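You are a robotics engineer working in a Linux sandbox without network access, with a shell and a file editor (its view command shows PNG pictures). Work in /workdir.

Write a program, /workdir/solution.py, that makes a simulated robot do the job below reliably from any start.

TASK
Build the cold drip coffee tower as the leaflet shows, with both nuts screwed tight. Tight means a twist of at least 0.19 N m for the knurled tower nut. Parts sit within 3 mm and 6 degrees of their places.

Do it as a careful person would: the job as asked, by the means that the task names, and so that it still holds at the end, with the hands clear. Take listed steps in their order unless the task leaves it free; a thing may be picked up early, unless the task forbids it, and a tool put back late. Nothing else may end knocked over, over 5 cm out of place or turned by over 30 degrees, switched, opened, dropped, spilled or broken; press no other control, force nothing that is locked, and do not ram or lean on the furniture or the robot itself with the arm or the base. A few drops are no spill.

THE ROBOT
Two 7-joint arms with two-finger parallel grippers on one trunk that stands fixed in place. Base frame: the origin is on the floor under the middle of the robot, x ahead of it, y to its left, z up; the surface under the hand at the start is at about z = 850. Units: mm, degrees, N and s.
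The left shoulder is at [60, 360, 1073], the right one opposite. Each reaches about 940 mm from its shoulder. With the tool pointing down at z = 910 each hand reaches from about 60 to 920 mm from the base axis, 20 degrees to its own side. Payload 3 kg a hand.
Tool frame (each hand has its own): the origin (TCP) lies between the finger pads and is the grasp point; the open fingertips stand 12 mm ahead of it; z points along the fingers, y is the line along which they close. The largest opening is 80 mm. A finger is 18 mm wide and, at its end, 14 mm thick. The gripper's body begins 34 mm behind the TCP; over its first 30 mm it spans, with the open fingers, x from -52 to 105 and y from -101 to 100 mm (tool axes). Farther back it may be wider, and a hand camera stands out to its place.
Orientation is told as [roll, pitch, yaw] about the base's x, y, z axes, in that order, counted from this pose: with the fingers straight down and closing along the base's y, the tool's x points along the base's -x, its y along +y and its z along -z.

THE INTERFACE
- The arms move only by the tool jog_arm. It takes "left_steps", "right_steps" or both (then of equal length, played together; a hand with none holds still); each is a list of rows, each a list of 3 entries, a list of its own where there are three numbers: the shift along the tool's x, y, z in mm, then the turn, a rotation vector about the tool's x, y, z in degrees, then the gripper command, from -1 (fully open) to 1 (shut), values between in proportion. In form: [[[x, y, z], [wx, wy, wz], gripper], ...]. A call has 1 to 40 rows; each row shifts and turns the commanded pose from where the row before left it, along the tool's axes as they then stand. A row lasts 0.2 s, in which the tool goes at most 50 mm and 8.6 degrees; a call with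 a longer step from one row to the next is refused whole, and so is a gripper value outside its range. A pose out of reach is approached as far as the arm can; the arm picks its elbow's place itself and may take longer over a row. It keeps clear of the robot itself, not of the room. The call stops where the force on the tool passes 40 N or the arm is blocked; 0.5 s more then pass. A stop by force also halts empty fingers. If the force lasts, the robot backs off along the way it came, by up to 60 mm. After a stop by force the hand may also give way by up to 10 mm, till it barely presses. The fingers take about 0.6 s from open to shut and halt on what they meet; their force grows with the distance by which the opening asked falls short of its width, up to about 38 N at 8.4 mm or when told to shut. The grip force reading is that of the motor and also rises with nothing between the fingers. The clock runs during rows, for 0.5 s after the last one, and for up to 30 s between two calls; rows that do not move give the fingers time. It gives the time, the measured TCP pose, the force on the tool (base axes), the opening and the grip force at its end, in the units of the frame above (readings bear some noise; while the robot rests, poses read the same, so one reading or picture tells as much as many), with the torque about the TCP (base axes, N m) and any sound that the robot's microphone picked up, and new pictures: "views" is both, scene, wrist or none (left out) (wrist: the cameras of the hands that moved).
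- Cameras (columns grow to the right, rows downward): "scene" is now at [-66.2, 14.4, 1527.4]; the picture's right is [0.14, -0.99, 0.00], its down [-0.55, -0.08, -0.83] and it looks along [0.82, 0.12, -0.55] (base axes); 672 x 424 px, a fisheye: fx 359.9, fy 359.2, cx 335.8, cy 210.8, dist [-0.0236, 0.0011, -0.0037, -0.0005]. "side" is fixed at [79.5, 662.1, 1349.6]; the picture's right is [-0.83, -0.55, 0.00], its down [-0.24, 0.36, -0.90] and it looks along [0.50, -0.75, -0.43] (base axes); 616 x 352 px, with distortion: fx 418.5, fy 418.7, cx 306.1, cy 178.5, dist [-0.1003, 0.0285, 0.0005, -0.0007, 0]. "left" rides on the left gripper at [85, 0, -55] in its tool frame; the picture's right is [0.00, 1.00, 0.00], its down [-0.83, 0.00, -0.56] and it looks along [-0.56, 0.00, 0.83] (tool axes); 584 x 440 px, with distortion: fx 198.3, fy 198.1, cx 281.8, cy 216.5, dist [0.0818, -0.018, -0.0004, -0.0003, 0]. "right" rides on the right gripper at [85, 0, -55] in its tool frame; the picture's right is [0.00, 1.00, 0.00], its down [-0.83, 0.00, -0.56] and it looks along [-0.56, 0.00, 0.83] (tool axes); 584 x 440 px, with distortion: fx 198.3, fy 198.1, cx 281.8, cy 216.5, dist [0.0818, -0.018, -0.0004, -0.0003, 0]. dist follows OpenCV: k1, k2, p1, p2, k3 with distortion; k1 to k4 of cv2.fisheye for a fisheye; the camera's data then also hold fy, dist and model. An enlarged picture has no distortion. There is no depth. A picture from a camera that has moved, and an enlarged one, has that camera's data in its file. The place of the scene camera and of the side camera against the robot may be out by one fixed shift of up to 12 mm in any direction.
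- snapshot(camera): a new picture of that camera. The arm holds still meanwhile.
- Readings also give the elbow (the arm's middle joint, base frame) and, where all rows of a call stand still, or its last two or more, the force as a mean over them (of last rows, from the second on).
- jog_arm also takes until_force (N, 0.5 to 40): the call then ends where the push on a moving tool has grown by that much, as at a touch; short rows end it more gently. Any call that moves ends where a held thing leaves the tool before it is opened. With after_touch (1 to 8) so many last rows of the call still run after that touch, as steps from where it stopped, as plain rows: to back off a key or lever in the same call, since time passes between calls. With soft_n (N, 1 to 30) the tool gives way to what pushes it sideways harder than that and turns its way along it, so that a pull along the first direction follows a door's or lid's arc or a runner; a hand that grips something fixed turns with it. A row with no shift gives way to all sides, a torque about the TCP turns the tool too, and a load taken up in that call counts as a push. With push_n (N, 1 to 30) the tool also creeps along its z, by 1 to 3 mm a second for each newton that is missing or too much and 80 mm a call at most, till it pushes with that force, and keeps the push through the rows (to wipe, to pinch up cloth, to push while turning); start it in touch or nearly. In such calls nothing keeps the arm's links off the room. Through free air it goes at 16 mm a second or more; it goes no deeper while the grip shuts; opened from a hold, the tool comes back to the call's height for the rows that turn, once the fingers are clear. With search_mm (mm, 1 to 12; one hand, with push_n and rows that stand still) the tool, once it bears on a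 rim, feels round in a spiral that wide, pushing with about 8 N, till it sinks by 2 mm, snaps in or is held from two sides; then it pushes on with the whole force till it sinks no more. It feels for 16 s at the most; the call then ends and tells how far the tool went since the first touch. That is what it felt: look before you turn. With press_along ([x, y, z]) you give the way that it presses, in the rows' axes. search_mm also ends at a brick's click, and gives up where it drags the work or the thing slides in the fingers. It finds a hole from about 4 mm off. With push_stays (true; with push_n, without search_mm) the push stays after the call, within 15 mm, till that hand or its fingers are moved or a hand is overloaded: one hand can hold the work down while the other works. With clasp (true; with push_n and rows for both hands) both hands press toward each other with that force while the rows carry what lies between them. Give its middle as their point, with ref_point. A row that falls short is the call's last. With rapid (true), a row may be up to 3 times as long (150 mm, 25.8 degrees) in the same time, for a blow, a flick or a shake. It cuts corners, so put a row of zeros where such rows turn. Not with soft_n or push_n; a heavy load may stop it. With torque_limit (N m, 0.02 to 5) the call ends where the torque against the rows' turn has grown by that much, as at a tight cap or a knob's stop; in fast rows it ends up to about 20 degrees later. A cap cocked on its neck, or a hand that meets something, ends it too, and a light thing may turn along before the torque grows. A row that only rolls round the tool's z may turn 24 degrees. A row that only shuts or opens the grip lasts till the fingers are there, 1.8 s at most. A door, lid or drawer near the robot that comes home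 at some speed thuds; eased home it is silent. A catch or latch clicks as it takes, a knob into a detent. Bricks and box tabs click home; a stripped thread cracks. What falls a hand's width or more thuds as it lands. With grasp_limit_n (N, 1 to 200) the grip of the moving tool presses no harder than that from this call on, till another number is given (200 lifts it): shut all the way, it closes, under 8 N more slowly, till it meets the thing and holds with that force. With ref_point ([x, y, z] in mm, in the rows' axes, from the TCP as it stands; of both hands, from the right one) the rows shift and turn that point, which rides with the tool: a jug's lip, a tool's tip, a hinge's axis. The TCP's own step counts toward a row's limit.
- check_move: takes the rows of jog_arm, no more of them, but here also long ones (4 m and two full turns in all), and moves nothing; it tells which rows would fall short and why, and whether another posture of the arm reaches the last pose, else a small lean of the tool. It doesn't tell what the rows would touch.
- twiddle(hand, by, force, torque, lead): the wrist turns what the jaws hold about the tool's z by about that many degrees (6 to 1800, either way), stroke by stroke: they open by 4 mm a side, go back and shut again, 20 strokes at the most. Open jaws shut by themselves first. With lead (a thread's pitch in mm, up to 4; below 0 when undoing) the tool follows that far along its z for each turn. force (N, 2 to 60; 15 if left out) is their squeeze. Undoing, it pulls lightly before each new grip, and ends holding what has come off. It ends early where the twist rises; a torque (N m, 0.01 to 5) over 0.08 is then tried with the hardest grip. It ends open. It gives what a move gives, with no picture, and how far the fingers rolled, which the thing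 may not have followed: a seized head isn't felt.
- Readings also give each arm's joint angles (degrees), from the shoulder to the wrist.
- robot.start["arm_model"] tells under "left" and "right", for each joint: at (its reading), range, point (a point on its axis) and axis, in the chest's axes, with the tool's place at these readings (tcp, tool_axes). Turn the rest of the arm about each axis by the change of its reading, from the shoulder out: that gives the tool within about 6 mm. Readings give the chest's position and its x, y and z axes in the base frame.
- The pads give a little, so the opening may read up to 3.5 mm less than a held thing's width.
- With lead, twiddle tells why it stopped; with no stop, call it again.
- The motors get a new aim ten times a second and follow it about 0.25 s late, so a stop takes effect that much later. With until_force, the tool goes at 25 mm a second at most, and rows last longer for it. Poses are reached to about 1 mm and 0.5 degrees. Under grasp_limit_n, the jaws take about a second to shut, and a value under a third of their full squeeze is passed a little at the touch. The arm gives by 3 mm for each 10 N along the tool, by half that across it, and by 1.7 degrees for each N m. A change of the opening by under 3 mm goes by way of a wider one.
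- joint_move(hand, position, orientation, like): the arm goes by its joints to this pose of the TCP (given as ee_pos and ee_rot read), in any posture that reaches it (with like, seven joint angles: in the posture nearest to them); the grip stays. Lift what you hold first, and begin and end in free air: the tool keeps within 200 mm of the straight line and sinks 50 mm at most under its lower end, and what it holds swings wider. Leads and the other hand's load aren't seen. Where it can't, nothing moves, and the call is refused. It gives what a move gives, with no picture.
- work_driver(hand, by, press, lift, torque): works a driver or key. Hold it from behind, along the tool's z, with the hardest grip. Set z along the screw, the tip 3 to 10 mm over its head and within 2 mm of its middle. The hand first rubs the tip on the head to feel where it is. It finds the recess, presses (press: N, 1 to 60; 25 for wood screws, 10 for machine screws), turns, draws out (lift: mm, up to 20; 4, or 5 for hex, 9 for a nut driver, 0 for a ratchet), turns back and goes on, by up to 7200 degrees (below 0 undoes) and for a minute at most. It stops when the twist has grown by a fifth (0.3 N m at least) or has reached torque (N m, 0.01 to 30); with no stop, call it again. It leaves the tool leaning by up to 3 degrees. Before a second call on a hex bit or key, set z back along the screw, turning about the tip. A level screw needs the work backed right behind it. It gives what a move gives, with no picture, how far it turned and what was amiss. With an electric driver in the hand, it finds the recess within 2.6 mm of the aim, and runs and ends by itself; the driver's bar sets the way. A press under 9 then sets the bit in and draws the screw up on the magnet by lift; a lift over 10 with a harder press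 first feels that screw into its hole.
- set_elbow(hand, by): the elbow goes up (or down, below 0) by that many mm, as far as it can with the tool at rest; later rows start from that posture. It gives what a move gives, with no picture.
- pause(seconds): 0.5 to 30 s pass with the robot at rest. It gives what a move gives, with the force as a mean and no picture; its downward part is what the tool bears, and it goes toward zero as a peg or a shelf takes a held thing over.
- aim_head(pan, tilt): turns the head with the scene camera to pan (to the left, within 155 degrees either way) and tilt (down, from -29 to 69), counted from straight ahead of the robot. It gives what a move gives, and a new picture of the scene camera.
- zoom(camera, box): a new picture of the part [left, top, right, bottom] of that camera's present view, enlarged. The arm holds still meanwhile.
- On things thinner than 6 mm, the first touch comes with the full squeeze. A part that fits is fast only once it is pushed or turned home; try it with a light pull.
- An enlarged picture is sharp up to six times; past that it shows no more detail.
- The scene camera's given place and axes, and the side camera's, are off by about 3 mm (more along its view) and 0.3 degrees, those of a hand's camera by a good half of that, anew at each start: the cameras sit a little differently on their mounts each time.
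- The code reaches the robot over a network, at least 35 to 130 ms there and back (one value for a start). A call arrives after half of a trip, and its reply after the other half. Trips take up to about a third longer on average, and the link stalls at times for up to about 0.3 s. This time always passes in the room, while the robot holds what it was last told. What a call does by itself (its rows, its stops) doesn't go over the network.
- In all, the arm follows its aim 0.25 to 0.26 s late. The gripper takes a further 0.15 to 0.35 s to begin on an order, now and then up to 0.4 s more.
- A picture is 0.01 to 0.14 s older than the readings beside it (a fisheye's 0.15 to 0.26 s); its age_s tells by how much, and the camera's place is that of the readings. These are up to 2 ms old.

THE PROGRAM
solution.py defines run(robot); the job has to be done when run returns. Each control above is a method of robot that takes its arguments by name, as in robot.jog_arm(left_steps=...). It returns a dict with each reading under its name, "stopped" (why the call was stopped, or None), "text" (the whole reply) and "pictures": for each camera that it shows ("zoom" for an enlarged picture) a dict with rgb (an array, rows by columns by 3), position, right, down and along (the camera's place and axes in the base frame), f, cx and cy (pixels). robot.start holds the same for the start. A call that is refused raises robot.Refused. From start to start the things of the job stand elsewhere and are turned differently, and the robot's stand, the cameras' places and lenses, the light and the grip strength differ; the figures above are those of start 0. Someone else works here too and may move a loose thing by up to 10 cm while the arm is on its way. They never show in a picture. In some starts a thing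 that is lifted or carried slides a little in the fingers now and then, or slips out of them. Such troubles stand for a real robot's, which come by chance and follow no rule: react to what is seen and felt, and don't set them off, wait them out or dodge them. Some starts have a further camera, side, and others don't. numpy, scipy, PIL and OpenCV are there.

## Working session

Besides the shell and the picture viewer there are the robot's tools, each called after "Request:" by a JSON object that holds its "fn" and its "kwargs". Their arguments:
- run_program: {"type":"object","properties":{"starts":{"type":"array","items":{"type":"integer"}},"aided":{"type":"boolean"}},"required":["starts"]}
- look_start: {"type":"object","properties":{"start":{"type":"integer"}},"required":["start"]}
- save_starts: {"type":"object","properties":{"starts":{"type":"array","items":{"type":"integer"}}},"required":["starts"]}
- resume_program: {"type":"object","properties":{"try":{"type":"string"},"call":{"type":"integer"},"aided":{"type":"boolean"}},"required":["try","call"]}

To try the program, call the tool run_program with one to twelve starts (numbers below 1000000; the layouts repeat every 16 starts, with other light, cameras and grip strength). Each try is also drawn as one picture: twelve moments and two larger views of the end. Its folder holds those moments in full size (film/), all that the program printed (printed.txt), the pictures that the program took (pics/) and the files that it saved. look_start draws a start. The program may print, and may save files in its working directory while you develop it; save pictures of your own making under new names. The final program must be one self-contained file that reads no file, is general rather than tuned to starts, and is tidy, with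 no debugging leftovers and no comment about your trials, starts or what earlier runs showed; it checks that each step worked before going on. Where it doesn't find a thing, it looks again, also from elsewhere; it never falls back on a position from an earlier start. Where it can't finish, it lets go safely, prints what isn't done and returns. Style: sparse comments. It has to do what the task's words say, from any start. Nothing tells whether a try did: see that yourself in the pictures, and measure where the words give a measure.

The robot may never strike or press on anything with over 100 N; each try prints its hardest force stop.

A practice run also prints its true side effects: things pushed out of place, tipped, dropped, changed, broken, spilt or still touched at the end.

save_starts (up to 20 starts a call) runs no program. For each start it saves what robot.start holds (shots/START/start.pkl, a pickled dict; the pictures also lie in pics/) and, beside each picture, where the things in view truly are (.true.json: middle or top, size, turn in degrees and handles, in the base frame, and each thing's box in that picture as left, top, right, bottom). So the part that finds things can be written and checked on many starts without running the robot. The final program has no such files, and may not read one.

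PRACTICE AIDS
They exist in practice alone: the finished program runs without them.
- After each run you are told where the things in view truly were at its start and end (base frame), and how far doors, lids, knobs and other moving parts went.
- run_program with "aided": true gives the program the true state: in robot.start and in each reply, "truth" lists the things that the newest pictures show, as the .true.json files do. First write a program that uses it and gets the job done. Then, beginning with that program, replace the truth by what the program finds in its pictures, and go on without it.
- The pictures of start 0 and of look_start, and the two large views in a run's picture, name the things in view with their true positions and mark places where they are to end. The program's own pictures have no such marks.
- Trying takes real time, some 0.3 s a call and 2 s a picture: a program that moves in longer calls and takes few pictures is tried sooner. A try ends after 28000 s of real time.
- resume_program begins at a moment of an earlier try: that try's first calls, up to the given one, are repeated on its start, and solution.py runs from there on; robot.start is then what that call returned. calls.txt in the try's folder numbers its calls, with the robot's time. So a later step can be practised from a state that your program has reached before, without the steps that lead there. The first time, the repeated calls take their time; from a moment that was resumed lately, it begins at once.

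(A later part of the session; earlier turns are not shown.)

```bash
cd /workdir; sed -n 1,270p src/70_job.py
```

```text
# ---------------------------------------------------------------- the job

@dataclass(eq=False)
class Step:
    name: str
    support: str
    place: tuple  # in the support's frame
    depth: float
    falls: tuple = (0,)


THREAD, PITCH = 7.5, 1.25  # how far a nut runs down its rod, in all and in one turn
TWISTS = (0.28, 0.28, 0.28, 0.28, 0.25, 0.25, 0.22, 0.22)  # N m asked of a seated nut; a weak grip slips at the first ones
SPIRAL = np.sqrt(np.arange(1, 13))[:, None] * circle(21)[np.arange(12) * 8 % 21]
STEPS = (Step('carafe', 'base', (0, 0, DECK), 8),
         Step('funnel', 'carafe', (0, 0, 66), 6),
         *(Step('column', 'base', (x, 0, DECK), ROD_TOP - DECK, (0, 15, 35)) for x in (ROD_X, -ROD_X)),
         Step('dark shelf', 'base', (0, 0, DECK + 100), ROD_TOP - DECK - 100),
         Step('grounds glass', 'dark shelf', (0, 0, 0), 10),
         Step('filter', 'grounds glass', (0, 0, 14), 58, (21, 25, 29)),  # the fingers don't fit into the glass
         Step('spreader', 'grounds glass', (0, 0, 66), 6),
         *(Step('column', 'base', (x, 0, DECK + 110), ROD_TOP - DECK - 110, (0, 10)) for x in (ROD_X, -ROD_X)),
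         Step('pale shelf', 'base', (0, 0, DECK + 210), ROD_TOP - DECK - 210),
         *(Step('nut', 'base', (x, 0, DECK + 220 + THREAD), 6.5) for x in (ROD_X, -ROD_X)),
         Step('valve', 'pale shelf', (0, 0, -14.5), 24.5),
         Step('bung', 'valve', (0, 0, 34.5), 13.5),
         Step('tank', 'bung', (0, 0, 0), 13.5),
         Step('lid', 'tank', (0, 0, 85), 7))


def differs(A, B, shape, distance, angle):
    return norm(apply(A - B, shape.middle)) > distance or norm(rotvec(inv(A) @ B)) > angle


class Job:
    def __init__(self, robot):
        self.robot, readings = robot, dict(robot.start)
        self.arms = [Arm(robot, readings, side) for side in ('left', 'right')]
        self.parts, self.built, self.terrain, self.base = [], {}, None, None
        self.detours, self.tried, self.venture = 0, [], None

    def planner(self, parked=False):
        return Planner(self.arms, self.parts, self.terrain, self.tried, parked)

    @property
    def loose(self):
        return [p for p in self.parts if p.seat is None and p.kind.grips]

    @property
    def tower(self):
        return Shape(*(s for p in self.parts if p.seat is not None for s in p.kind.shape.placed(p.seat)))

    def set_tower(self, T):
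        for part in self.parts:
            if part.seat is not None:
                part.pose = T @ part.seat

    def screens(self, part):
        return [(p.kind.shape, p.pose) for p in self.parts if p is not part and norm((p.middle - part.middle)[:2]) < 200]

    def park(self, arm):
        if np.abs(arm.joints - arm.home_joints).max() > 10:
            self.planner().travel(arm, arm.home, arm.home_joints)

    def take_over(self, arm):
        self.park(next(a for a in self.arms if a is not arm))

    # ------------------------------------------------------------ looking round

    def survey(self, arm, attempt):
        """Top views of this arm's side of the counter, from other places at each attempt."""
        self.take_over(arm)
        views, offset = [], 45 * circle(5)[2 * attempt % 5] * (attempt > 0)
        for x, y, z, pitch in ((440, 400, 1250, 0), (440, 80, 1250, 0), (640, 230, 1215, 4)):
            planner, y = self.planner(), (y + offset[1]) * arm.outward
            goals = np.array([shift(x + offset[0] - back, y, z + back / 2) @ turn(pitch * Y) @ DOWN for back in (0, 60, 140)])
            index, q = arm.chain.postures(goals, (0,))
            for i in np.flatnonzero(planner.clearance(arm, q) > 30)[:1]:
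                planner.travel(arm, goals[index[i]], q[i])
                tiles = [view for near, far in ((260, 600), (590, 1100)) for side in range(-560, 560, 280)
                         if abs(side + 140 - y) < 400
                         for view in arm.look(corners((near, side - 5, COUNTER), (far, side + 285, COUNTER)))]
                views.append(top_view(tiles, COUNTER))
        return views

    def calibrate(self, arm, earlier):
        """Finds how the camera sits on the hand, from pictures of the base taken from several sides."""
        self.take_over(arm)
        planner, views = self.planner(), []
        for goal, joints in planner.vantages(arm, self.base.pose[:3, 3], 430, 6, 1):
            try:
                planner.travel(arm, goal, joints)
            except Blocked:
                continue
            views += arm.look(apply(self.base.pose, corners((-100, -65, 0), (100, 65, 60))))
            if len(views) in (1, 5):
                views += arm.look(apply(self.base.pose, corners((-75, -20, 150), (75, 20, ROD_TOP + 10))))
        if len(views) < 4:
            raise Trouble('the base cannot be seen from enough sides')
        twist, spread = np.zeros(12), np.array([2, 2, 2, 0.2, 0.2, 0.2, 4, 4, 3, 0.05, 0.05, 2])
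        for reach in (3, 2.5, 2, 1.2, 0.7, 0.4, 0.25, 0.2, 0.2):
            mount, T = nudged(arm.mount, arm.mount, twist[:6]), nudged(self.base.pose, self.base.pose, twist[6:])
            for view in views:
                view.camera = view.tool @ mount
            lines = outlines(BASE, T, views, 4)
            twist += pull(lines, [np.dstack([-o.flow(o.view.camera), o.flow(T)]) for o in lines], reach, spread, twist)
        if edge_match(BASE, T, views) < 0.45:
            raise Trouble('the base is not where it was first seen')
        for view in earlier:
            view.camera = view.tool @ mount @ inv(view.tool @ arm.mount) @ view.camera
        arm.mount, self.base.pose = mount, T
        return views

    def prepare(self, attempt):
        for arm in self.arms:
            arm.rise(max(1, 1240 - arm.tool[2, 3]))
        surveys = [self.survey(arm, attempt) for arm in self.arms]
        for arm, views in zip(self.arms, surveys):
            arm.cast = counter_cast(views)
            for view in views:
                view.cast = arm.cast
        views = sum(surveys, [])
        found = candidates(KINDS['base'], views, ground_grid(*WORK_AREA, COUNTER), 4)
        if not found:
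            raise Trouble('the base is not in sight')
        self.base = Part(KINDS['base'], max(found, key=lambda fit: fit[0])[1], np.eye(4))
        self.parts = [self.base]
        close = sum((self.calibrate(arm, earlier) for arm, earlier in zip(self.arms[::-1], surveys[::-1])), [])
        self.base.pose = max(self.base.pose, self.base.pose @ turn(180 * Z), key=lambda T: name_plate_shows(T, views + close))
        ground = ground_grid(*WORK_AREA, self.base.pose[2, 3])
        self.parts += identify([KINDS['holder']] + [KINDS[step.name] for step in STEPS], views, [ground], self.parts,
                               [(BASE, self.base.pose)])
        self.terrain = Terrain(views, ground, self.parts)

    def look_round(self, arm, point, distance, count, spots):
        """Pictures of the spots from several sides."""
        self.take_over(arm)
        planner, views = self.planner(), []
        for goal, joints in planner.vantages(arm, point, distance, count, 0.3):
            with suppress(Blocked):
                planner.travel(arm, goal, joints)
                views += arm.look(spots)
        return views

    def search_near(self, arm, part):
        """Looks for a part around where it was; it is forgotten if it isn't there."""
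        point = np.r_[part.middle[:2], self.terrain.level]
        self.parts = [p for p in self.parts if p is not part]
        if views := self.look_round(arm, point, 340, 3, point + corners((-150, -150, 0), (150, 150, 40))):
            ground = ground_grid(point - 190, point + 190, point[2])
            self.parts += identify([part.kind], views, [ground], self.parts, self.screens(part))

    def search_tower(self, arm, step):
        """Looks for a missing part on its seat and on the rest of the tower."""
        part = Part(KINDS[step.name], self.seats(step)[0].pose)
        self.parts.append(part)
        foot, top = self.base.pose[:3, 3], max(ROD_TOP, part.skin[:, 2].max() - self.terrain.level)
        spots = apply(self.base.pose, corners((-100, -70, 0), (100, 70, top)))
        views = self.look_round(arm, foot + 0.6 * top * Z, 0.4 * top + 190, 4, spots)
        if self.refit_tower(arm, views) and self.inspect(arm, step, part, views):
            return self.accept(step, part)
        self.parts.remove(part)
        floors = [ground_grid(foot - 130, foot + 130, foot[2] + height) for height in np.arange(DECK, top, 16)]
        self.parts += identify([part.kind], views, floors, self.parts, self.screens(part))

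    def find_tower(self, arm):
        """Looks for the tower around where it was."""
        was, tower, point = self.base.pose, self.tower, self.base.pose[:3, 3]
        views = self.look_round(arm, point, tower.height + 240, 3, point + corners((-190, -190, 0), (190, 190, 150)))
        ground = ground_grid(point - 240, point + 240, point[2])
        rots = [turn(spin * Z) @ pose(rot=was[:3, :3]) for spin in range(-90, 90, 6)]
        seen = sightings(BASE, rots, tone_map(views, ['black', 'walnut', 'beech'], ground + DECK * Z), ground, 3)
        guesses = [was] + [T for poses in seen for T in poses[:3]]
        guesses = [seek(tower, T, views, (12, 12, 0.3, FIXED, FIXED, 7), blurs=(7, 5, 3), tries=1200)[0] for T in guesses]
        score, T = settle(tower, [was] + guesses, views, (3, 3, 0.5, 0.08, 0.08, 2))
        if score < 0.15:
            raise Trouble('the tower is not in sight')
        self.set_tower(T)

    def search_all(self, attempt):
        views = sum((self.survey(arm, attempt + 1) for arm in self.arms), [])
        fixed = [p for p in self.parts if p not in self.loose]
        self.parts = fixed + identify([KINDS[step.name] for step in STEPS if step not in self.built], views,
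                                      [self.terrain.ground], fixed, [(self.tower, self.base.pose)])

    # ------------------------------------------------------------ taking a part

    def seats(self, step):
        support = next(p for p in self.parts if p.seat is not None and p.kind.name == step.support)
        T = pose(apply(support.pose, step.place), self.base.pose[:3, :3])
        return [Target(T, step.depth, fall, support, cost=(fall - step.falls[0]) / 5) for fall in step.falls]

    def rests(self, part):
        """Places to put a part down, to take it again in a better way or with the other hand."""
        shape = part.kind.shape
        tilts = {53: 0, 66: 4, 131: 25} if shape is VALVE else {0: 0, 90: 25} if shape.height > 45 else {0: 0, 30: 5}
        if shape in (FUNNEL, SPREADER, LID):
            tilts[45] = 8

        def stretch(points):
            far = np.max([norm((points - arm.chain.points[1])[..., :2]) for arm in self.arms], 0)
            return (np.maximum(np.abs(far - 650) - 60, 0) / 35) ** 2

        spots = self.terrain.free_spots(min(shape.radius, 35), [p for p in self.parts if p is not part], stretch, 4)
        return [Target(pose(spot), tilt=side, cost=cost + more + 24 + 15 * self.detours)
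                for spot, more in spots for tilt, cost in tilts.items() for side in {tilt, -tilt}]

    def observe(self, arm, part, views):
        """Adds a close picture of the part to the views and fits it anew. Gives whether it is still there."""
        views += arm.look_at(part.middle, part.kind.shape.size + 12)
        guesses, floors, screens = [part.pose], self.terrain.floors(part), self.screens(part)
        if lean(part.pose) > 3:
            guesses += [about(part.middle, turn(10 * part.pose[:3, :3] @ axis)) @ part.pose for axis in circle(4)]
        score, T = fit_loose(part.kind, guesses, views, floors, screens, 2)
        if score < 0.5 or merit(part.kind.shape, T, views[-1:], screens) < 0.35 * part.kind.usual:
            return False
        part.pose = T
        return True

    def choose_grip(self, step):
        parts = [p for p in self.loose if p.kind.name == step.name]
        for part in parts:
            if part.kind.reversible and lean(part.pose) > 100:
                part.pose = part.pose @ about(part.kind.shape.middle, turn(180 * X))
        grip = self.planner(parked=True).best_grip(parts, self.seats(step) + self.rests(parts[0]))
        if not grip:
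            raise Trouble(f'the {step.name} cannot be gripped where it lies')
        return grip

    def pick(self, grip):
        """Gives whether the part is gripped; if not, what is known of its place has changed."""
        arm, part, shape = grip.arm, grip.part, grip.part.kind.shape
        self.take_over(arm)
        planner, planned, views = self.planner(), part.pose, []
        self.venture = arm, part.pose @ grip.grasp
        planner.travel(arm, part.pose @ grip.grasp @ shift(z=-STAND_OFF), grip.joints)
        arm.opening, stand_off = planner.opening(grip.width), arm.tool
        for back in (36, 0):
            if not self.observe(arm, part, views):
                arm.move((stand_off, 20))
                self.search_near(arm, part)
                return False
            if differs(planned, part.pose, shape, 5, 8):
                arm.move((stand_off, 20))
                return False
            goal = part.pose @ grip.grasp @ shift(z=-back)
            arm.move((goal @ shift(z=-28), 5), (goal @ shift(z=-5), 5), (goal, 2), until_force=4)
            if norm(arm.tool[:3, 3] - goal[:3, 3]) > 3.5:
                arm.move((stand_off, 10))
                raise Trouble(f'the hand met something on its way to the {part.kind.name}')
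        arm.grip(0)
        if not -4 < arm.width - grip.width < 2:
            arm.grip(planner.opening(grip.width))
            arm.move((stand_off, 10))
            raise Trouble(f'the fingers missed the {part.kind.name}')
        hold = inv(arm.tool) @ part.pose
        pinch = apply(hold, apply(grip.grasp, 3 * Z))
        arm.load, arm.hold = part, shift(y=-pinch[1]) @ about(pinch, align(hold[:3, 2], hold[:3, 2] * (1, 0, 1))) @ hold
        return True

    # ------------------------------------------------------------ building it in

    def refit_tower(self, arm, views):
        """Gives whether the tower stands about where it did."""
        tower, screens = self.tower, [(arm.load.kind.shape, arm.tool @ arm.hold)] if arm.load else []
        T = polish(tower, self.base.pose, views, (1.5, 1.5, 0.3, 0.05, 0.05, 1), None, screens, (2, 1.2, 0.7, 0.4, 0.2))
        if found := edge_match(tower, T, views, screens, 0.5, 0.01) > 0.36:
            self.set_tower(T)
        return found
```

```bash
cd /workdir; sed -n 271,540p src/70_job.py
```

```text
    def refit_hold(self, arm, views):
        """Measures how the part sits between the pads, where it can only slide and swivel."""
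        kind, frame, T = arm.load.kind, arm.tool @ shift(z=3), arm.tool @ arm.hold
        spin = 1 if kind.period else 0.15
        kept = polish(kind.shape, T, views, (0.5, 0.15, 0.5, 0.3, 0.7, spin), frame, (), (0.8, 0.4, 0.2, 0.1))
        spread = (4, 0.2, 4, 0.4, 7, 2 * spin)
        slid = polish(kind.shape, seek(kind.shape, T, views, spread, frame, tries=1500)[0], views, spread, frame, (),
                      (0.8, 0.4, 0.2, 0.1))
        fits = [edge_match(kind.shape, T, views, slack=0.15) for T in (kept, slid)]
        arm.hold = inv(arm.tool) @ (slid if fits[1] > 1.2 * fits[0] else kept)

    def carry(self, arm, step):
        """Brings the part over its seat, or else over a free spot. Gives that target and the tool's pose at it."""
        part, shape = arm.load, arm.load.kind.shape
        for _ in range(4):
            planner, held, stood = self.planner(), arm.hold, self.base.pose
            found = planner.best_release(arm, arm.width + 1, self.seats(step) + self.rests(part))
            if not found:
                raise Trouble(f'there is no way to put the {part.kind.name} down')
            target, tool, joints = found
            self.venture = arm, tool
            planner.travel(arm, shift(z=planner.entry(target)) @ tool, joints)
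            self.refit_hold(arm, arm.look_at(apply(arm.tool @ arm.hold, shape.middle), shape.size + 12))
            if target.tilt is None and not self.refit_tower(arm, arm.look(self.base.skin)):
                self.find_tower(arm)
                if differs(stood, self.base.pose, BASE, 3, 3):
                    continue
                planner.travel(arm, shift(z=planner.entry(target)) @ tool, joints)
            if not differs(held, arm.hold, shape, 2.5, 4):
                return target, tool
        raise Trouble(f'the {part.kind.name} does not stay put in the fingers')

    def seated_tool(self, arm, target):
        """The tool pose nearest to the present one that seats the held part."""
        now = arm.tool @ arm.hold
        rot = align(now[:3, 2], target.pose[:3, 2]) @ now
        if period := arm.load.kind.period:
            miss = wrap(heading(target.pose[:3, 0]) - heading(rot[:3, 0]), period)
            rot = turn(miss * (abs(miss) < 12) * target.pose[:3, 2]) @ rot
        return pose(target.pose[:3, 3], rot[:3, :3]) @ inv(arm.hold)

    def line_up(self, arm, step):
        """Measures the held part against the tower from just above. Gives the tool's pose with the part seated."""
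        shape = arm.load.kind.shape
        for _ in range(3):
            hover = shift(z=step.depth + 9) @ self.seated_tool(arm, self.seats(step)[0])
            if arm.tool[2, 3] > hover[2, 3] + 12:
                arm.reach(shift(z=arm.tool[2, 3] - hover[2, 3]) @ hover)
                if arm.move((hover, 40), until_force=5):
                    raise Trouble(f'something is in the way of the {step.name}')
            else:
                arm.reach(hover)
            mouth = self.seats(step)[0].pose[:3, 3] + step.depth * Z
            views = arm.look(self.base.skin) + arm.look_at(mouth + 8 * Z, shape.radius + 14)
            self.refit_hold(arm, views + (arm.look(apply(arm.tool @ arm.hold, shape.skin)) if shape.height > 40 else []))
            self.refit_tower(arm, views)
            goal = self.seated_tool(arm, self.seats(step)[0])
            if norm((goal - hover)[:2, 3]) < 2.5:
                break
        return goal

    def insert(self, arm, step, fall):
        """Lowers the held part onto its seat. If it meets the rim it is rubbed round on it, or else dabbed."""
        depth, bottom = step.depth, fall - 1.5 * (step.name == 'nut')
        for attempt in range(4):
            goal = centre = self.line_up(arm, step)
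            arm.call('pause', arm.aim, seconds=0.5)
            free = arm.support
            entered = arm.lower(goal, depth + np.array([2, -0.5, -2, -4]), free)
            heights = arm.tool[2, 3] - goal[2, 3] + np.array([2.5] * (attempt % 2) + [-1.1, -2.5])
            for offset in (0.45 + 0.2 * (attempt // 2)) * SPIRAL:
                if entered:
                    break
                goal = pose(offset) @ centre
                entered = arm.lower(goal, heights, free)
            if entered:
                stride = 16 if step.name == 'column' else 6
                arm.lower(goal, [*np.arange(depth - 9, bottom + 3, -stride), bottom + 2, bottom], free + 2)
            left = arm.tool[2, 3] - goal[2, 3]
            if left < fall + np.clip(depth / 18 + attempt, 2.5, depth - 2.5):
                return
            arm.glide(shift(z=max(1, depth + 6 - left)) @ arm.aim)
        raise Trouble(f'the {step.name} does not go onto its seat')

    def release(self, arm, room):
        arm.load.pose, arm.load = arm.tool @ arm.hold, None
        arm.grip(arm.width + room)

    def inspect(self, arm, step, part, views):
        """Whether the part sits where it belongs. If it is seen to sit otherwise, that pose is kept."""
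        shape, seat, screens = part.kind.shape, self.seats(step)[0].pose, self.screens(part)
        body = VALVE_BODY if shape is VALVE else shape
        seated = polish(body, seat, views, (0.7, 0.7, 0.3, 0.1, 0.1, FIXED), None, screens, (1, 0.6, 0.3, 0.2))
        loose = settle(body, [seated, shift(z=4) @ seated], views, (1.5, 1.5, 2, 4, 4, FIXED), screens)[1]
        fit, rival = (edge_match(body, T, views, screens) / part.kind.usual for T in (seated, loose))
        if rival > max(1.2 * fit, 0.7) and differs(seated, loose, body, 2.5, 5):
            part.pose = loose
            return False
        if fit < 0.6:
            return False
        if shape is VALVE:
            spun, clarity = find_knob(seated, views, screens)
            if clarity > 0.1:
                part.pose = spun
            return clarity > 0.1 and not differs(seat, spun, shape, 3, 3.5)
        part.pose = seated
        return True

    def put_down(self, arm, tool):
        above = arm.aim
        arm.move((shift(z=8) @ tool, 40), (shift(z=-5) @ tool, 1), until_force=3)
        self.release(arm, 20)
        arm.rise(above[2, 3] - arm.tool[2, 3])
        self.detours += 1

    def fit_in(self, step):
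        """One go at a step."""
        if not any(arm.load for arm in self.arms):
            if not self.pick(grip := self.choose_grip(step)):
                return
            grip.arm.rise(self.planner().lift(grip.part))
        arm = next(arm for arm in self.arms if arm.load)
        part, (target, tool) = arm.load, self.carry(arm, step)
        if target.tilt is not None:
            return self.put_down(arm, tool)
        above = arm.tool[2, 3]
        try:
            self.insert(arm, step, target.fall)
            self.release(arm, 10)
            arm.rise(35)
            if step.name == 'nut':  # it is checked by feel as it is screwed down
                return self.accept(step, part)
            views = arm.look(self.base.skin) + arm.look_at(part.middle, part.kind.shape.size + 15)
        finally:
            arm.rise(max(15, above - arm.tool[2, 3]))
        self.refit_tower(arm, views)
        if not self.inspect(arm, step, part, views[-1:]):
            spots = part.middle + (part.kind.shape.size + 10) * corners(-np.ones(3), np.ones(3))
            views = self.look_round(arm, part.middle, self.planner().top - part.middle[2] + 170, 3, spots)
            if not self.inspect(arm, step, part, views):
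                return
        self.accept(step, part)

    def accept(self, step, part):
        part.seat, self.built[step] = inv(self.base.pose) @ part.pose, part

    # ------------------------------------------------------------ screwing a nut down

    def stroke(self, grip, twist):
        """Turns the nut a little with the hardest grip. Gives whether it stood that twist."""
        first, last = (grip.part.pose @ turn(side * STROKE / 2 * Z) @ grip.grasp for side in (1, -1))
        grip.arm.move((first, 10))
        grip.arm.reach(first)
        grip.arm.grip(0)
        stopped = grip.arm.move((last, 10), torque_limit=twist)
        grip.arm.grip(40)
        return 'torque' in str(stopped)

    def run_down(self, grip):
        """Turns the nut on. Gives by how many turns, and the reason if it was stopped."""
        arm = grip.arm
        if lean(grip.grasp) < 179:
            return STROKE / 360, self.stroke(grip, TWISTS[-1])
        reply = arm.call('twiddle', hand=arm.side, by=1800, force=15, torque=TWISTS[0], lead=PITCH)
        arm.swing(pose(arm.tool[:3, 3], (grip.part.pose @ grip.grasp)[:3, :3]), grip.joints)
        return max(abs(reply['fingers rolled']) / 360, 2), reply['stopped']

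    def screw(self, step):
        """Runs the nut down its rod until the twist says that it is tight."""
        nut = self.built[step]
        turns = first = max(0, step.place[2] - nut.seat[2, 3]) / PITCH
        nut.pose = shift(z=-PITCH * turns) @ self.seats(step)[0].pose
        grip = self.planner(parked=True).turning_grip(nut)
        arm, twists, seated = grip.arm, list(TWISTS), False
        self.take_over(arm)
        self.venture = arm, nut.pose @ grip.grasp
        self.planner().travel(arm, shift(z=32) @ nut.pose @ grip.grasp, grip.joints)
        arm.grip(40)
        try:
            while twists:
                nut.seat = shift(z=-min(THREAD, PITCH * turns)) @ pose(step.place)
                self.set_tower(self.base.pose)
                self.refit_tower(arm, arm.look(self.base.skin))
                arm.glide(pose(apply(nut.pose, grip.grasp[:3, 3]), arm.aim[:3, :3]))
                if turns == first and not arm.feels(grip.width):
                    arm.lost, nut.seat = self.built.pop(step), None
                    raise Trouble('the nut is not on its rod')
                if seated or turns > 2 * THREAD / PITCH:
                    if self.stroke(grip, twists.pop(0)):
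                        return
                    continue
                more, seated = self.run_down(grip)
                turns += more
                if 'rose to the torque' in str(seated):
                    return
            raise Trouble('the nut does not come tight')
        finally:
            arm.grip(40)
            arm.rise(45)

    # ------------------------------------------------------------ the whole

    def recover(self, step):
        """Looks for a part that has slipped out of the fingers."""
        for arm in self.arms:
            if part := arm.lost:
                arm.lost, count = None, len(self.parts)
                by_tower = norm((part.middle - self.base.middle)[:2]) < 170
                if by_tower:
                    arm.grip(min(part.kind.grips[0][0], 30))
                    arm.rise(max(15, self.planner().top + 60 - arm.tool[2, 3]))
                    self.parts.remove(part)
                    self.search_tower(arm, step)
                if not by_tower or len(self.parts) < count:
                    self.search_near(arm, part)

    def work_on(self, step):
        self.detours, self.tried = 0, []
        for attempt in range(14):
            self.venture = None
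            try:
                self.recover(step)
                if step not in self.built and not any(p.kind.name == step.name for p in self.loose):
                    self.search_all(attempt)
                elif step not in self.built:
                    self.fit_in(step)
                if step in self.built:
                    return self.screw(step) if step.name == 'nut' else None
            except Trouble as trouble:
                print(f'{trouble}; trying again')
                self.tried += [self.venture] if self.venture else []
        raise Trouble(f'the {step.name} could not be built in')

    def build(self):
        for attempt in range(4):
            try:
                self.prepare(attempt)
                break
            except Trouble as trouble:
                print(f'{trouble}; looking again')
        else:
            raise Trouble('the base could not be found')
        for step in STEPS[len(self.built):]:
            self.work_on(step)

    def let_go(self):
        for arm in self.arms:
            with suppress(Trouble):
                if arm.load and (found := (planner := self.planner()).best_release(arm, arm.width + 1, self.rests(arm.load))):
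                    target, tool, joints = found
                    planner.travel(arm, shift(z=planner.entry(target)) @ tool, joints)
                    self.put_down(arm, tool)
                self.park(arm)


def run(robot):
    job = Job(robot)
    try:
        job.build()
    except (Trouble, robot.Refused) as trouble:
        print(f'Stopped: {trouble}. Not built in:', ', '.join(step.name for step in STEPS if step not in job.built))
    job.let_go()
```

```bash
cd /workdir; ls dev runs data /tmp/*.pkl 2>/dev/null | head -150; cat dev/off.py dev/why.py dev/hook.py dev/build.py dev/t10.py
```

```text
/tmp/v0.pkl
/tmp/v1.pkl
/tmp/v10.pkl
/tmp/v12.pkl
/tmp/v13.pkl
/tmp/v2.pkl
/tmp/v3.pkl
/tmp/v4.pkl
/tmp/v5.pkl
/tmp/v6.pkl
/tmp/v7.pkl
/tmp/v8.pkl
/tmp/v9.pkl
/tmp/w0.pkl
/tmp/w1.pkl
/tmp/w10.pkl
/tmp/w12.pkl
/tmp/w13.pkl
/tmp/w2.pkl
/tmp/w3.pkl
/tmp/w4.pkl
/tmp/w5.pkl
/tmp/w6.pkl
/tmp/w7.pkl
/tmp/w8.pkl
/tmp/w9.pkl

data:
c0.pkl
c1.pkl
c10.pkl
c12.pkl
c13.pkl
c2.pkl
c3.pkl
c4.pkl
c5.pkl
c6.pkl
c7.pkl
c8.pkl
c9.pkl
cal.pkl
w0.pkl
w1.pkl
w10.pkl
w12.pkl
w13.pkl
w2.pkl
w3.pkl
w4.pkl
w5.pkl
w6.pkl
w7.pkl
w8.pkl
w9.pkl

dev:
ba.py
base0.py
both.sh
build.py
collect.py
dims.py
ed.py
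ep.py
hook.py
ins.py
lg
mv
off.py
prof.py
rect.py
reobs.py
sheet.py
slides.py
stats.py
t1.py
t10.py
t11.py
t2.py
t3.py
t4.py
t5.py
t6.py
t7.py
t8.py
t9.py
terr.py
why.py
widths.py

runs:
002_start0
003_start0
004_start0
005_start0
006_start0
006_start11
007_start0
008_start0
009_start1
009_start10
009_start12
009_start13
009_start2
009_start3
009_start4
009_start5
009_start6
009_start7
009_start8
009_start9
010_start0
011_start0
012_start0
013_start0
014_start0
015_start0
016_start0
017_start0
019_start1
019_start2
019_start3
019_start4
019_start5
019_start6
020_start10
020_start11
020_start5
020_start7
020_start8
020_start9
021_start7
022_start7
023_start12
023_start13
023_start14
023_start15
023_start16
023_start2
import glob,pickle,time,sys
for f in sorted(glob.glob('/workdir/src/*.py')): exec(compile(open(f).read(),f,'exec'))
def cam_of(p): return pose(p['position'],Rotation.from_matrix(np.transpose([p['right'],p['down'],p['along']])).as_matrix())
def mkview(l,cast=(0,0)):
    p=l['pic']; return View(cv2.imdecode(p['rgb'],1),l['tool']@CAMERA_MOUNT,p['f'],(p['cx'],p['cy']),l['tool'],80,cast)
def survey(s):
    d=pickle.load(open(f'/workdir/data/c{s}.pkl','rb')); V=[]; d['cast']={}
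    for h in('left','right'):
        v=[top_view([mkview(l) for l in d['log'] if l['hand']==h and l['tag']==f'survey{k}'],850) for k in range(3)]
        d['cast'][h]=c=counter_cast(v)
        for x in v: x.cast=c
        V+=v
    return d,V
SH={'tower base':BASE,'glass carafe':CARAFE,'carafe funnel':FUNNEL,'brass column':COLUMN,'dark shelf':DARK_SHELF,'pale shelf':PALE_SHELF,'grounds glass':GLASS,'filter disc':FILTER,'drip spreader':SPREADER,'drip valve':VALVE,'tank bung':BUNG,'water tank':TANK,'tank lid':LID}
def truth_pose(t): return shift(t['centre'][0],t['centre'][1],t['foot_top_z'][0])@turn([0,0,t['yaw']])@(shift(0,7.5) if 'valve' in t['name'] else np.eye(4))
def draw(view,items,crop=None,size=300,gain=1.5,step=2):
    im=np.clip(view.rgb*float(gain),0,255).astype('B')
    if crop is None: k=size/im.shape[1]; o=np.zeros(2); hh=int(im.shape[0]*k)
    else:
        r=crop[1]*view.scale(crop[0]); o=view.project(crop[0])-r; k=size/2/r; hh=size
    im=cv2.warpAffine(im,np.array([[k,0,-o[0]*k],[0,k,-o[1]*k]]),(size,hh),flags=cv2.INTER_CUBIC)
    for sh,T in items:
        L=Outline(sh,T,view,step)
        for p,s in zip((L.uv-o)*k,L.support()): cv2.circle(im,(int(p[0]*8),int(p[1]*8)),7,(0,255,0) if s>.3 else (255,0,0),-1,cv2.LINE_AA,3)
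    return im
def grid(ims,cols,out='/workdir/pics/s.png'):
    h=max(i.shape[0] for i in ims); w=max(i.shape[1] for i in ims); W=np.zeros((-(-len(ims)//cols)*h,cols*w,3),'B')
    for k,i in enumerate(ims): W[k//cols*h:k//cols*h+i.shape[0],k%cols*w:k%cols*w+i.shape[1]]=i
    cv2.imwrite(out,W[...,::-1])
np.set_printoptions(suppress=True,linewidth=200,precision=2)
LAY=(0,1,2,3,4,5,6,7,8,9,10,12,13)
def cached(s):
    V,t=pickle.load(open(f'/tmp/v{s}.pkl','rb')); return [View(v[0].astype('f'),*v[1:]) for v in V],t
PAL=dict(black=(0,0,0),steel=(0,0,255),cream=(255,255,255),glass=(0,255,0),walnut=(120,60,20),beech=(255,160,120),brass=(255,220,0),red=(255,0,0),tray=(0,160,200))
def tones_pic(v):
    im=np.full(v.rgb.shape,128,'B')
    for t,c in PAL.items(): im[v.tones[t]>0]=c
    return im
def seen_in(name,minscale=1.4,maxtilt=0):
    cal=pickle.load(open('/workdir/data/cal.pkl','rb')); G=[]
    for s in LAY:
        d=pickle.load(open(f'/workdir/data/c{s}.pkl','rb'))
        for t in [t for t in d['truth'] if t['name']==name and t['tilt']<=maxtilt][:1]:
            T=truth_pose(t); V=[]
            for l in d['log']:
                p=l['pic']; C=l['tool']@CAMERA_MOUNT; C=nudged(C,C,cal[s,l['hand']]); v=View(None,C,p['f'],(p['cx'],p['cy']),l['tool'],80,(0,0))
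                uv=v.project(apply(T,SH[name].skin))
                if (uv>0).all() and (uv<(584,443)).all() and v.scale(T[:3,3])>minscale: v.rgb=cv2.imdecode(p['rgb'],1); V.append(v)
            if V: G.append(dict(V=V,T=T))
    return G
class Fake:
    class Refused(Exception): pass
class Rec:
    def __init__(s,run):
        s.d=d=glob.glob(f'/workdir/runs/{run}')[0]; s.E,s.T=pickle.load(open(d+'/episodes.pkl','rb')); s.start=pickle.load(open(d+'/start.pkl','rb'))
        s.V=[v for f in sorted(glob.glob(d+'/views*.pkl')) for v in pickle.load(open(f,'rb'))]
    def view(s,i): v=s.V[i]; w=View(cv2.imdecode(v[0],1),*v[1:7]); w.truth=v[7]; w.id=i; return w
    def views(s,e): e=s.E[e]; return [s.view(i) for i in [i for a in e['args'] if isinstance(a,list) for i in a]+list(range(e['v0'],e['v1']))]
    def job(s,e,when='before'):
        r=Fake(); r.start=s.start; j=Job(r); st=s.E[e][when]; j.arms[0].readings.update(st['readings'])
        j.parts=[Part(KINDS[n],**d) for n,d in st['parts']]; j.base=j.parts[0] if j.parts else None
        j.built={STEPS[k]:j.parts[p] for k,p in st['built'].items()}
        for a,d in zip(j.arms,st['arms']): vars(a).update(d); a.load=None if d['load'] is None else j.parts[d['load']]
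        if s.T: j.terrain=Terrain.__new__(Terrain); vars(j.terrain).update(s.T)
        return j
def setq(arm,q):
    T=arm.chain.forward(q[None])[0][0]; arm.readings.update({arm.side+'_joint angles':q,arm.side+'_ee_pos':T[:3,3],arm.side+'_ee_rot':Rotation.from_matrix((T@DOWN)[:3,:3]).as_euler('xyz',True)})
exec(open('/workdir/dev/off.py').read())
R=Rec(sys.argv[1]); e=[i for i,e in enumerate(R.E) if e['name']=='choose_grip'][-1] if len(sys.argv)<3 else int(sys.argv[2]); j=R.job(e); st=STEPS[R.E[e]['args'][0][1]]
part=next(p for p in j.loose if p.kind.name==st.name); pl=j.planner(True); print(part.pose[:3,3],lean(part.pose),'level',pl.level, j.base.pose[:3,3])
for (width,height),pitch in itertools.product(part.kind.grips,range(-75,76,15)):
    grasp=shift(z=height)@turn(pitch*Y)@DOWN@shift(z=-3); tools=part.pose@SPINS@grasp
    ways=[tools@shift(z=-b) for b in (15,40,80)]+[shift(z=50)@tools]; boxes=hand_boxes(pl.opening(width)); spot=tools[0,:3,3]
    g=[np.min([hand_gap(T,boxes,b) for T in (tools,*ways)],0) for b in (as_balls(part.skin),within(pl.terrain.relief,spot,170),pl.balls(part),pl.terrain.backdrop)]
    hc=pl.hand_cost(tools,pl.opening(width),ways,as_balls(part.skin),pl.balls(part))
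    pc=pl.pick_costs(j.arms,part,SPINS@grasp,width); plc=pl.place_costs(j.arms,part,grasp,width,j.seats(st)[0])
    print(height,pitch,'self/relief/others/back ok',[(x>l).sum() for x,l in zip(g,(.7,1,2.5,6))],'hand',np.isfinite(hc).sum(),'pick',[np.isfinite(c[0]).sum() for c in pc],'place',[np.isfinite(c[0]).sum() for c in plc], 'back best', np.where(g[2]>2.5,g[3],-99).max().round())

# ================================================================ DEV HOOK
import pickle, time, traceback, base64, zlib
_L = open('log.txt', 'w'); _V = []; _E = []; _S = {}; _D = dict(n=0, t=0, depth=0, truth=None, chunk=0)
np.set_printoptions(suppress=True, linewidth=200, precision=2)
def _log(*a): print(f"{_D['n']:4d} {_D['t']:6.1f}", ' ' * _D['depth'], *a, file=_L, flush=True)
def _p(T): return f"{T[:3,3].round(1)} lean {lean(T):.1f} yaw {heading(T[:3,0]):.1f}"
class _Spy:
    def __init__(s, r): s._r = r; s.start = r.start; s.Refused = r.Refused
    def __getattr__(s, name):
        def f(**kw):
            _D['n'] += 1; t0 = _D['t']
            try: r = getattr(s._r, name)(**kw)
            except s.Refused as e: _D['n'] -= 1; _log('REFUSED', name, str(e)[:300]); raise
            _D['t'] = r.get('t', _D['t'])
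            if r.get('truth'): _D['truth'] = r['truth']
            h = kw.get('hand') or ('left' if 'left_steps' in kw else 'right')
            if name not in ('zoom', 'snapshot', 'check_move'):
                _log('.', name[:5], h[0], len(kw.get(h + '_steps', ())), {k: v for k, v in kw.items() if k in ('until_force', 'push_n', 'search_mm', 'by', 'torque_limit', 'soft_n')} or '',
                     r[h + '_ee_pos'], r[h + '_ee_rot'], 'F', r[h + '_ft_force'], 'T', r[h + '_ft_torque'], 'w', r[h + '_width'], r['stopped'] or '', r.get('sound') or '')
                if name == 'twiddle' or 'search_mm' in kw: _log('TEXT', [(k, v) for k, v in r.items() if not k.startswith(('left_', 'right_', 'chest', 'head', 'pictures', 'truth', 'text'))], r['text'][:400].replace('\n', ' | '))
            return r
        return f
def _state(j):
    return dict(parts=[(p.kind.name, {k: v for k, v in vars(p).items() if k != 'kind'}) for p in j.parts], built={STEPS.index(s): j.parts.index(p) for s, p in j.built.items() if p in j.parts},
                arms=[dict(mount=a.mount, cast=a.cast, opening=a.opening, hold=a.hold, load=j.parts.index(a.load) if a.load in j.parts else None) for a in j.arms],
                readings={k: v for k, v in j.arms[0].readings.items() if k.startswith(('left_', 'right_'))})
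def _restore(j, st, terrain):
    j.parts = [Part(KINDS[n], **d) for n, d in st['parts']]; j.base = j.parts[0]
    j.built = {STEPS[s]: j.parts[p] for s, p in st['built'].items()}
    for a, d in zip(j.arms, st['arms']): vars(a).update(d); a.load = None if d['load'] is None else j.parts[d['load']]
    j.terrain = Terrain.__new__(Terrain); vars(j.terrain).update(terrain)
def _flush():
    pickle.dump([v for v in _V[_D['chunk']:]], open(f"views{_D['chunk']:04d}.pkl", 'wb')); _V[_D['chunk']:] = [None] * (len(_V) - _D['chunk']); _D['chunk'] = len(_V)
_look = Arm.look
def _look2(a, *k, **kw):
    vs = _look(a, *k, **kw)
    for v in vs:
        v.id = len(_V); _V.append((cv2.imencode('.jpg', v.rgb, [1, 97, cv2.IMWRITE_JPEG_SAMPLING_FACTOR, 0x111111])[1], v.camera, v.f, v.centre, v.tool, v.width, v.cast, _D['truth'], _D['n'])); _log('view', v.id)
        if len(_V) - _D['chunk'] >= 120: _flush()
    return vs
Arm.look = _look2
def _wrap(cls, name, show=None):
    if not hasattr(cls, name): return
    old = getattr(cls, name)
    def new(j, *a, **k):
        args = [x.side if isinstance(x, Arm) else ('step', STEPS.index(x), x.name) if isinstance(x, Step) else ('part', j.parts.index(x) if x in j.parts else -1, x.kind.name) if isinstance(x, Part) else [getattr(v, 'id', -1) for v in x] if isinstance(x, list) else '' for x in a]
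        e = dict(name=name, n=_D['n'], args=args, v0=len(_V), before=_state(j)); _E.append(e)
        _log('>', name, f'E{len(_E) - 1}', *args); _D['depth'] += 1; c0 = time.process_time()
        try: r = old(j, *a, **k)
        except Exception as x: _log('!', name, repr(x)); raise
        finally: _D['depth'] -= 1; e.update(v1=len(_V), after=_state(j))
        _log('<', name, f'{time.process_time() - c0:.1f}s', show(j, r, e, *a) if show else r if isinstance(r, (bool, np.bool_)) else '')
        return r
    setattr(cls, name, new)
def _d(A, B): return f"d{(B[:3,3]-A[:3,3]).round(2)} r{rotvec(B @ inv(A)).round(2)}"
def _tr(p):
    NM = {'tower base': 'base', 'glass carafe': 'carafe', 'carafe funnel': 'funnel', 'brass column': 'column', 'filter disc': 'filter', 'drip spreader': 'spreader', 'drip valve': 'valve', 'tank bung': 'bung', 'water tank': 'tank', 'tank lid': 'lid'}
    c = [t for t in _D['truth'] or [] if NM.get(t['name'], t['name']) == p.kind.name]
    if not c: return ''
    t = min(c, key=lambda t: norm(p.middle - t['centre'])); return f"TRUE-EST {(t['centre'] - p.middle).round(1)} tilt {t['tilt']} yaw {t['yaw']}"
for _n in 'survey prepare search_near search_tower search_all pick carry insert screw fit_in recover put_down turn_knob find_tower draw_near final_check'.split(): _wrap(Job, _n)
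_wrap(Job, 'calibrate', lambda j, r, e, a, *_: _d(CAMERA_MOUNT, a.mount) + ' base ' + _p(j.base.pose) + _tr(j.base))
_wrap(Job, 'choose_grip', lambda j, r, e, *_: f"{r.arm.side} part {_p(r.part.pose)} grasp {_p(r.grasp)} tool {_p(r.part.pose @ r.grasp)} q {r.joints.round()}")
_wrap(Job, 'observe', lambda j, r, e, a, p, *_: f"{r} {_d(e['before']['parts'][e['args'][1][1]][1]['pose'], p.pose)} {_p(p.pose)} {_tr(p)}")
_wrap(Job, 'refit_hold', lambda j, r, e, a, *_: f"{r} {_d(e['before']['arms'][j.arms.index(a)]['hold'], a.hold)} {_tr(Part(a.load.kind, a.tool @ a.hold))}")
_wrap(Job, 'refit_tower', lambda j, r, e, *_: f"{r} {_d(e['before']['parts'][0][1]['pose'], j.base.pose)} {_p(j.base.pose)}")
_wrap(Job, 'inspect', lambda j, r, e, a, s, p, *_: f"{r} {_p(inv(j.base.pose) @ p.pose)} {_tr(p)}")
import fcntl, ctypes, gc, os
cv2.setNumThreads(1)
def _heavy(f, at):
    def g(*a, **k):
        vs = a[at]
        if _D.get('lock') or f.__name__ != 'top_view' and not (vs and vs[0].rgb.size > 2e6): return f(*a, **k)
        _D['lock'] = h = open('/tmp/heavy0', 'w')
        try: fcntl.flock(h, fcntl.LOCK_EX | fcntl.LOCK_NB)
        except OSError: _D['lock'] = h = open(f'/tmp/heavy{os.urandom(1)[0] % 2}', 'w'); fcntl.flock(h, fcntl.LOCK_EX)
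        try: return f(*a, **k)
        finally:
            for v in vs: v.cache.clear(); [vars(v).pop(n, None) for n in ('edges', 'tones')]
            gc.collect(); ctypes.CDLL(None).malloc_trim(0); h.close(); _D['lock'] = None
    return g
candidates = _heavy(candidates, 1); identify = _heavy(identify, 1); top_view = _heavy(top_view, 0); counter_cast = _heavy(counter_cast, 0); Terrain.__init__ = _heavy(Terrain.__init__, 1)
_fl = fit_loose
def fit_loose(kind, g, views, *a, **k):
    r = _fl(kind, g, views, *a, **k)
    if len(views) < 3: _log('fit', kind.name, f'{r[0]:.2f}')
    return r
def _run(j):
    try: j.build()
    except Trouble as t: print('STOPPED', t)
    j.let_go()
def run(robot):
    spy = _Spy(robot); R = pickle.loads(zlib.decompress(base64.b64decode(_RESUME))) if _RESUME else None
    if R: spy.start = {**R['start'], **{k: v for k, v in robot.start.items() if k != 'pictures'}}
    else: pickle.dump({**robot.start, 'pictures': {k: {**v, 'rgb': np.zeros_like(v['rgb'])} for k, v in robot.start['pictures'].items()}}, open('start.pkl', 'wb'))
    j = Job(spy); t0 = time.time()
    if R:
        _D['n'] = R['n']; j.arms[0].readings.update({**R['state']['readings'], **robot.start}); _restore(j, R['state'], R['terrain']); j.prepare = lambda a: None; pickle.dump(R['start'], open('start.pkl', 'wb'))
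    try: exec(_EXTRA, globals(), dict(j=j)) if _EXTRA else _run(j)
    except Exception as x: _log(traceback.format_exc()); print('EXC', repr(x)[:150])
    finally:
        _flush(); pickle.dump((_E, j.terrain and {k: v for k, v in vars(j.terrain).items() if k not in ('relief', 'clutter')}), open('episodes.pkl', 'wb'))
# build.py            -> final solution.py
# build.py dev        -> with logging hook
# build.py dev RUN E  -> resume state from episode E (a fit_in) of runs/RUN ; optional 4th arg: file with code run instead of j.build()
import sys,glob,pickle,base64,zlib
s=''.join(open(f).read() for f in sorted(glob.glob('/workdir/src/*.py')))
if len(sys.argv)>1:
    R=None; X=None
    if len(sys.argv)>3:
        d='/workdir/runs/'+sys.argv[2]; E,T=pickle.load(open(d+'/episodes.pkl','rb')); e=E[int(sys.argv[3])]
        R=base64.b64encode(zlib.compress(pickle.dumps(dict(n=e['n'],state=e['before'],terrain=T,start=pickle.load(open(d+'/start.pkl','rb')))))).decode(); print('resume at call',e['n'],e['name'],e['args'])
    if sys.argv[-1].endswith('.py'): X=open(sys.argv[-1]).read()
    s+=f'\n_RESUME = {R!r}\n_EXTRA = {X!r}\n'+open('/workdir/dev/hook.py').read()
compile(s,'solution.py','exec'); open('/workdir/solution.py','w').write(s)
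exec(open('/workdir/dev/off.py').read())
cv2.setNumThreads(1)
class Fake:
    class Refused(Exception): pass
def setq(arm,q):
    T=arm.chain.forward(q[None])[0][0]; arm.readings.update({arm.side+'_joint angles':q,arm.side+'_ee_pos':T[:3,3],arm.side+'_ee_rot':Rotation.from_matrix((T@DOWN)[:3,:3]).as_euler('xyz',True)})
N=[0]
def swing(a,T,q): setq(a,q); N[0]+=1
Arm.swing=swing
def jog(a,T): setq(a,a.chain.solve(a.joints[None],T[None],30)[0][0])
for s in map(int,sys.argv[1].split(',')):
    r=Fake(); r.start=pickle.load(open(f'shots/{s}/start.pkl','rb')); J=Job(r); t0=time.time()
    P,B,G=pickle.load(open(f'/tmp/w{s}.pkl','rb')); J.terrain=Terrain.__new__(Terrain); vars(J.terrain).update(G)
    B=shift(z=-1)@B; J.base=Part(KINDS['base'],B,np.eye(4)); J.parts=[J.base]+[Part(KINDS[n],T) for n,T in P]
    for a in J.arms: setq(a,a.home_joints)
    o=[]
    for st in STEPS:
      for k in range(3):
        J.detours=k
        try:
            if not any(p.kind.name==st.name for p in J.loose): J.parts.append(Part(KINDS[st.name],shift(600,400,850)))
            g=J.choose_grip(st); a=g.arm; p=g.part; J.take_over(a); pl=J.planner(); N[0]=0
            T=p.pose@g.grasp; pl.travel(a,T@shift(z=-80),g.joints); jog(a,T); jog(a,shift(z=pl.lift(p))@T)
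            a.load,a.hold=p,inv(g.grasp); a.readings[a.side+'_width']=g.width; pl=J.planner()
            tg,tool,q=pl.best_release(a,g.width,J.seats(st)+J.rests(p))
            pl.travel(a,shift(z=pl.entry(tg))@tool,q); p.pose=tool@a.hold; a.load=None
            o.append(f"{st.name[:3]}:{a.side[0]}{180-lean(T):.0f}/{180-lean(tool):.0f}"+(f'f{tg.fall}' if tg.fall else '')+(f'REST{tg.tilt}' if tg.tilt is not None else '')+(f'#{N[0]}' if N[0]>5 else ''))
            if tg.tilt is None and st.name=='nut': p.pose=shift(z=6)@tg.pose; g=J.planner(True).turning_grip(p); o.append(f'({g.arm.side[0]}{180-lean(g.grasp):.0f})')
            if tg.tilt is not None and len(sys.argv)>2: print(p.pose[:3,3],heading(p.pose[:3,0]))
            if tg.tilt is None: p.seat=inv(B)@p.pose; break
        except Trouble as e:
            o.append(f'{st.name[:3]}:FAIL({str(e)[-18:]})'); p=next(p for p in J.loose if p.kind.name==st.name); p.pose=J.seats(st)[0].pose; p.seat=inv(B)@p.pose
            for a in J.arms: a.load=None; setq(a,a.home_joints)
            break
      else: p.pose=J.seats(st)[0].pose; p.seat=inv(B)@p.pose
    print(s,f'{time.time()-t0:.0f}s',*o,flush=True)
```

```bash
cd /workdir; cat dev/lg dev/mv dev/ed.py; grep -n "< refit_tower" runs/023_start12/log.txt | awk '{ $1=""; print }' | cut -c1-150 | awk 'NR%3==0' | tail -22
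```

```text
#!/bin/bash
# lg RUN [from_call to_call] : with range shows moves as well
f=$(ls -d /workdir/runs/$1 /workdir/runs/$1_* 2>/dev/null| head -1)/log.txt
if [ -n "$2" ]; then awk -v a=$2 -v b=$3 '$1>=a && $1<=b' $f | grep -v -E " view |> refit|> observe"; else grep -E "> fit_in|< (choose|observe|refit|inspect|search)|!|REFUSED|TEXT|Error" $f; fi | sed -E 's/ +/ /g; s/\[ /[/g; s/ \]/]/g; s/,//g; s/until_force/uf/; s/ [0-9.]+s (None )?/ /; s/TRUE-EST/TE/' | cut -c1-${W:-175}
#!/bin/bash
# moves only, compact
W=${W:-150} /workdir/dev/lg "$@" | grep -v -E " [<>] (recover|fit_in|pick|carry|insert|choose_grip E)|^ [0-9]+ [0-9.]+ fit " | sed -E 's/ T \[[^]]*\]//; s/^ ([0-9]+) [0-9.]+ /\1 /; s/\. (joint|jog_a|pause) /\1 /; s/\{.uf.: ([0-9]+)\}/uf\1/'
def sub(path,*pairs):
    import glob
    p=glob.glob('/workdir/src/'+path+'*')[0] if path[0].isdigit() else '/workdir/'+path; s=open(p).read()
    for a,b in zip(pairs[::2],pairs[1::2]):
        if isinstance(a,tuple):
            assert s.count(a[0])==1,(s.count(a[0]),a[0]); i=s.index(a[0]); k=s.index(a[1],i+1) if a[1] else len(s); s=s[:i]+b+s[k:]
        else:
            assert s.count(a)==1,(s.count(a),a); s=s.replace(a,b)
    open(p,'w').write(s)
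 102 135.6 < refit_tower 0.1s True d[ 0.04 -0.22 -0.17] r[-0. 0.01 0.01] [477.6 -8.8 850.2] lean 0.0 yaw -92.6
 129 171.5 < refit_tower 0.1s True d[-0.15 -0.11 -0.08] r[ 0. -0. -0.09] [477.4 -8.8 850.1] lean 0.0 yaw -92.7
 172 220.5 < refit_tower 0.1s True d[-0.14 0.94 -0.44] r[ 0.02 -0.02 -0.14] [478.4 -8.4 849.4] lean 0.0 yaw -92.7
 214 266.7 < refit_tower 0.1s True d[-0.55 0.09 -0.13] r[-0.02 0.01 -0.27] [478.3 -8.4 849.3] lean 0.0 yaw -93.2
 265 319.5 < refit_tower 0.1s False d[0. 0. 0.] r[ 0. -0. 0.] [477.3 -8. 849.8] lean 0.1 yaw -92.5
 295 359.2 < refit_tower 0.1s True d[-0.36 0.1 -0. ] r[-0.01 0.01 0.07] [477.7 -8.4 849.7] lean 0.0 yaw -92.6
 328 393.4 < refit_tower 0.1s True d[ 0.06 -0.15 -0.1 ] r[ 0. 0.02 -0. ] [478.1 -8.4 849.8] lean 0.0 yaw -92.5
 356 426.9 < refit_tower 0.1s True d[-0.12 -0.21 0.1 ] r[-0. 0.02 0.07] [478. -8.5 850.1] lean 0.0 yaw -92.6
 392 465.5 < refit_tower 0.1s True d[ 0.13 -0.26 0.69] r[-0.02 -0.03 -0.03] [477.9 -7.3 851. ] lean 0.1 yaw -92.5
 427 500.3 < refit_tower 0.2s True d[0.07 0.32 0.15] r[0.02 0.02 0.11] [477.9 -7.7 851.1] lean 0.1 yaw -92.6
 456 530.5 < refit_tower 0.1s False d[0. 0. 0.] r[ 0. 0. -0.] [477.7 -7.8 851.2] lean 0.1 yaw -92.9
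 485 563.4 < refit_tower 0.1s True d[-0.67 0.03 0.17] r[ 0.01 -0.03 0.09] [477.4 -8.1 851.8] lean 0.0 yaw -92.5
 500 784.7 < refit_tower 0.1s True d[-2.88 -1.75 -0.04] r[ 0.02 0.01 -3.63] [474.8 -10. 852.1] lean 0.0 yaw -96.3
 528 947.5 < refit_tower 0.1s True d[-1.06 0.04 -0.2 ] r[-0.03 -0.01 -0.15] [467.4 -13.1 852.1] lean 0.0 yaw -104.7
 564 1049.4 < refit_tower 0.1s True d[-0.22 0.09 0.02] r[-0.01 0.04 0.02] [467.8 -12.9 852.4] lean 0.1 yaw -104.7
 599 1201.0 < refit_tower 0.2s True d[-1.21 0.04 -0.92] r[0.02 0.01 0.72] [467.1 -12.6 849.7] lean 0.1 yaw -104.4
 630 1234.5 < refit_tower 0.2s True d[0.34 0.22 0.26] r[-0.02 -0.07 -0.04] [468.7 -12.7 849.7] lean 0.0 yaw -105.3
 664 1268.3 < refit_tower 0.2s True d[-0.2 -0.09 -0.01] r[-0.01 0.04 0.07] [468.3 -12.7 849.9] lean 0.1 yaw -105.3
 693 1300.0 < refit_tower 0.2s True d[ 0.39 0.32 -0.12] r[ 0.02 -0.03 -0.02] [468.1 -12.5 850. ] lean 0.1 yaw -105.3
```

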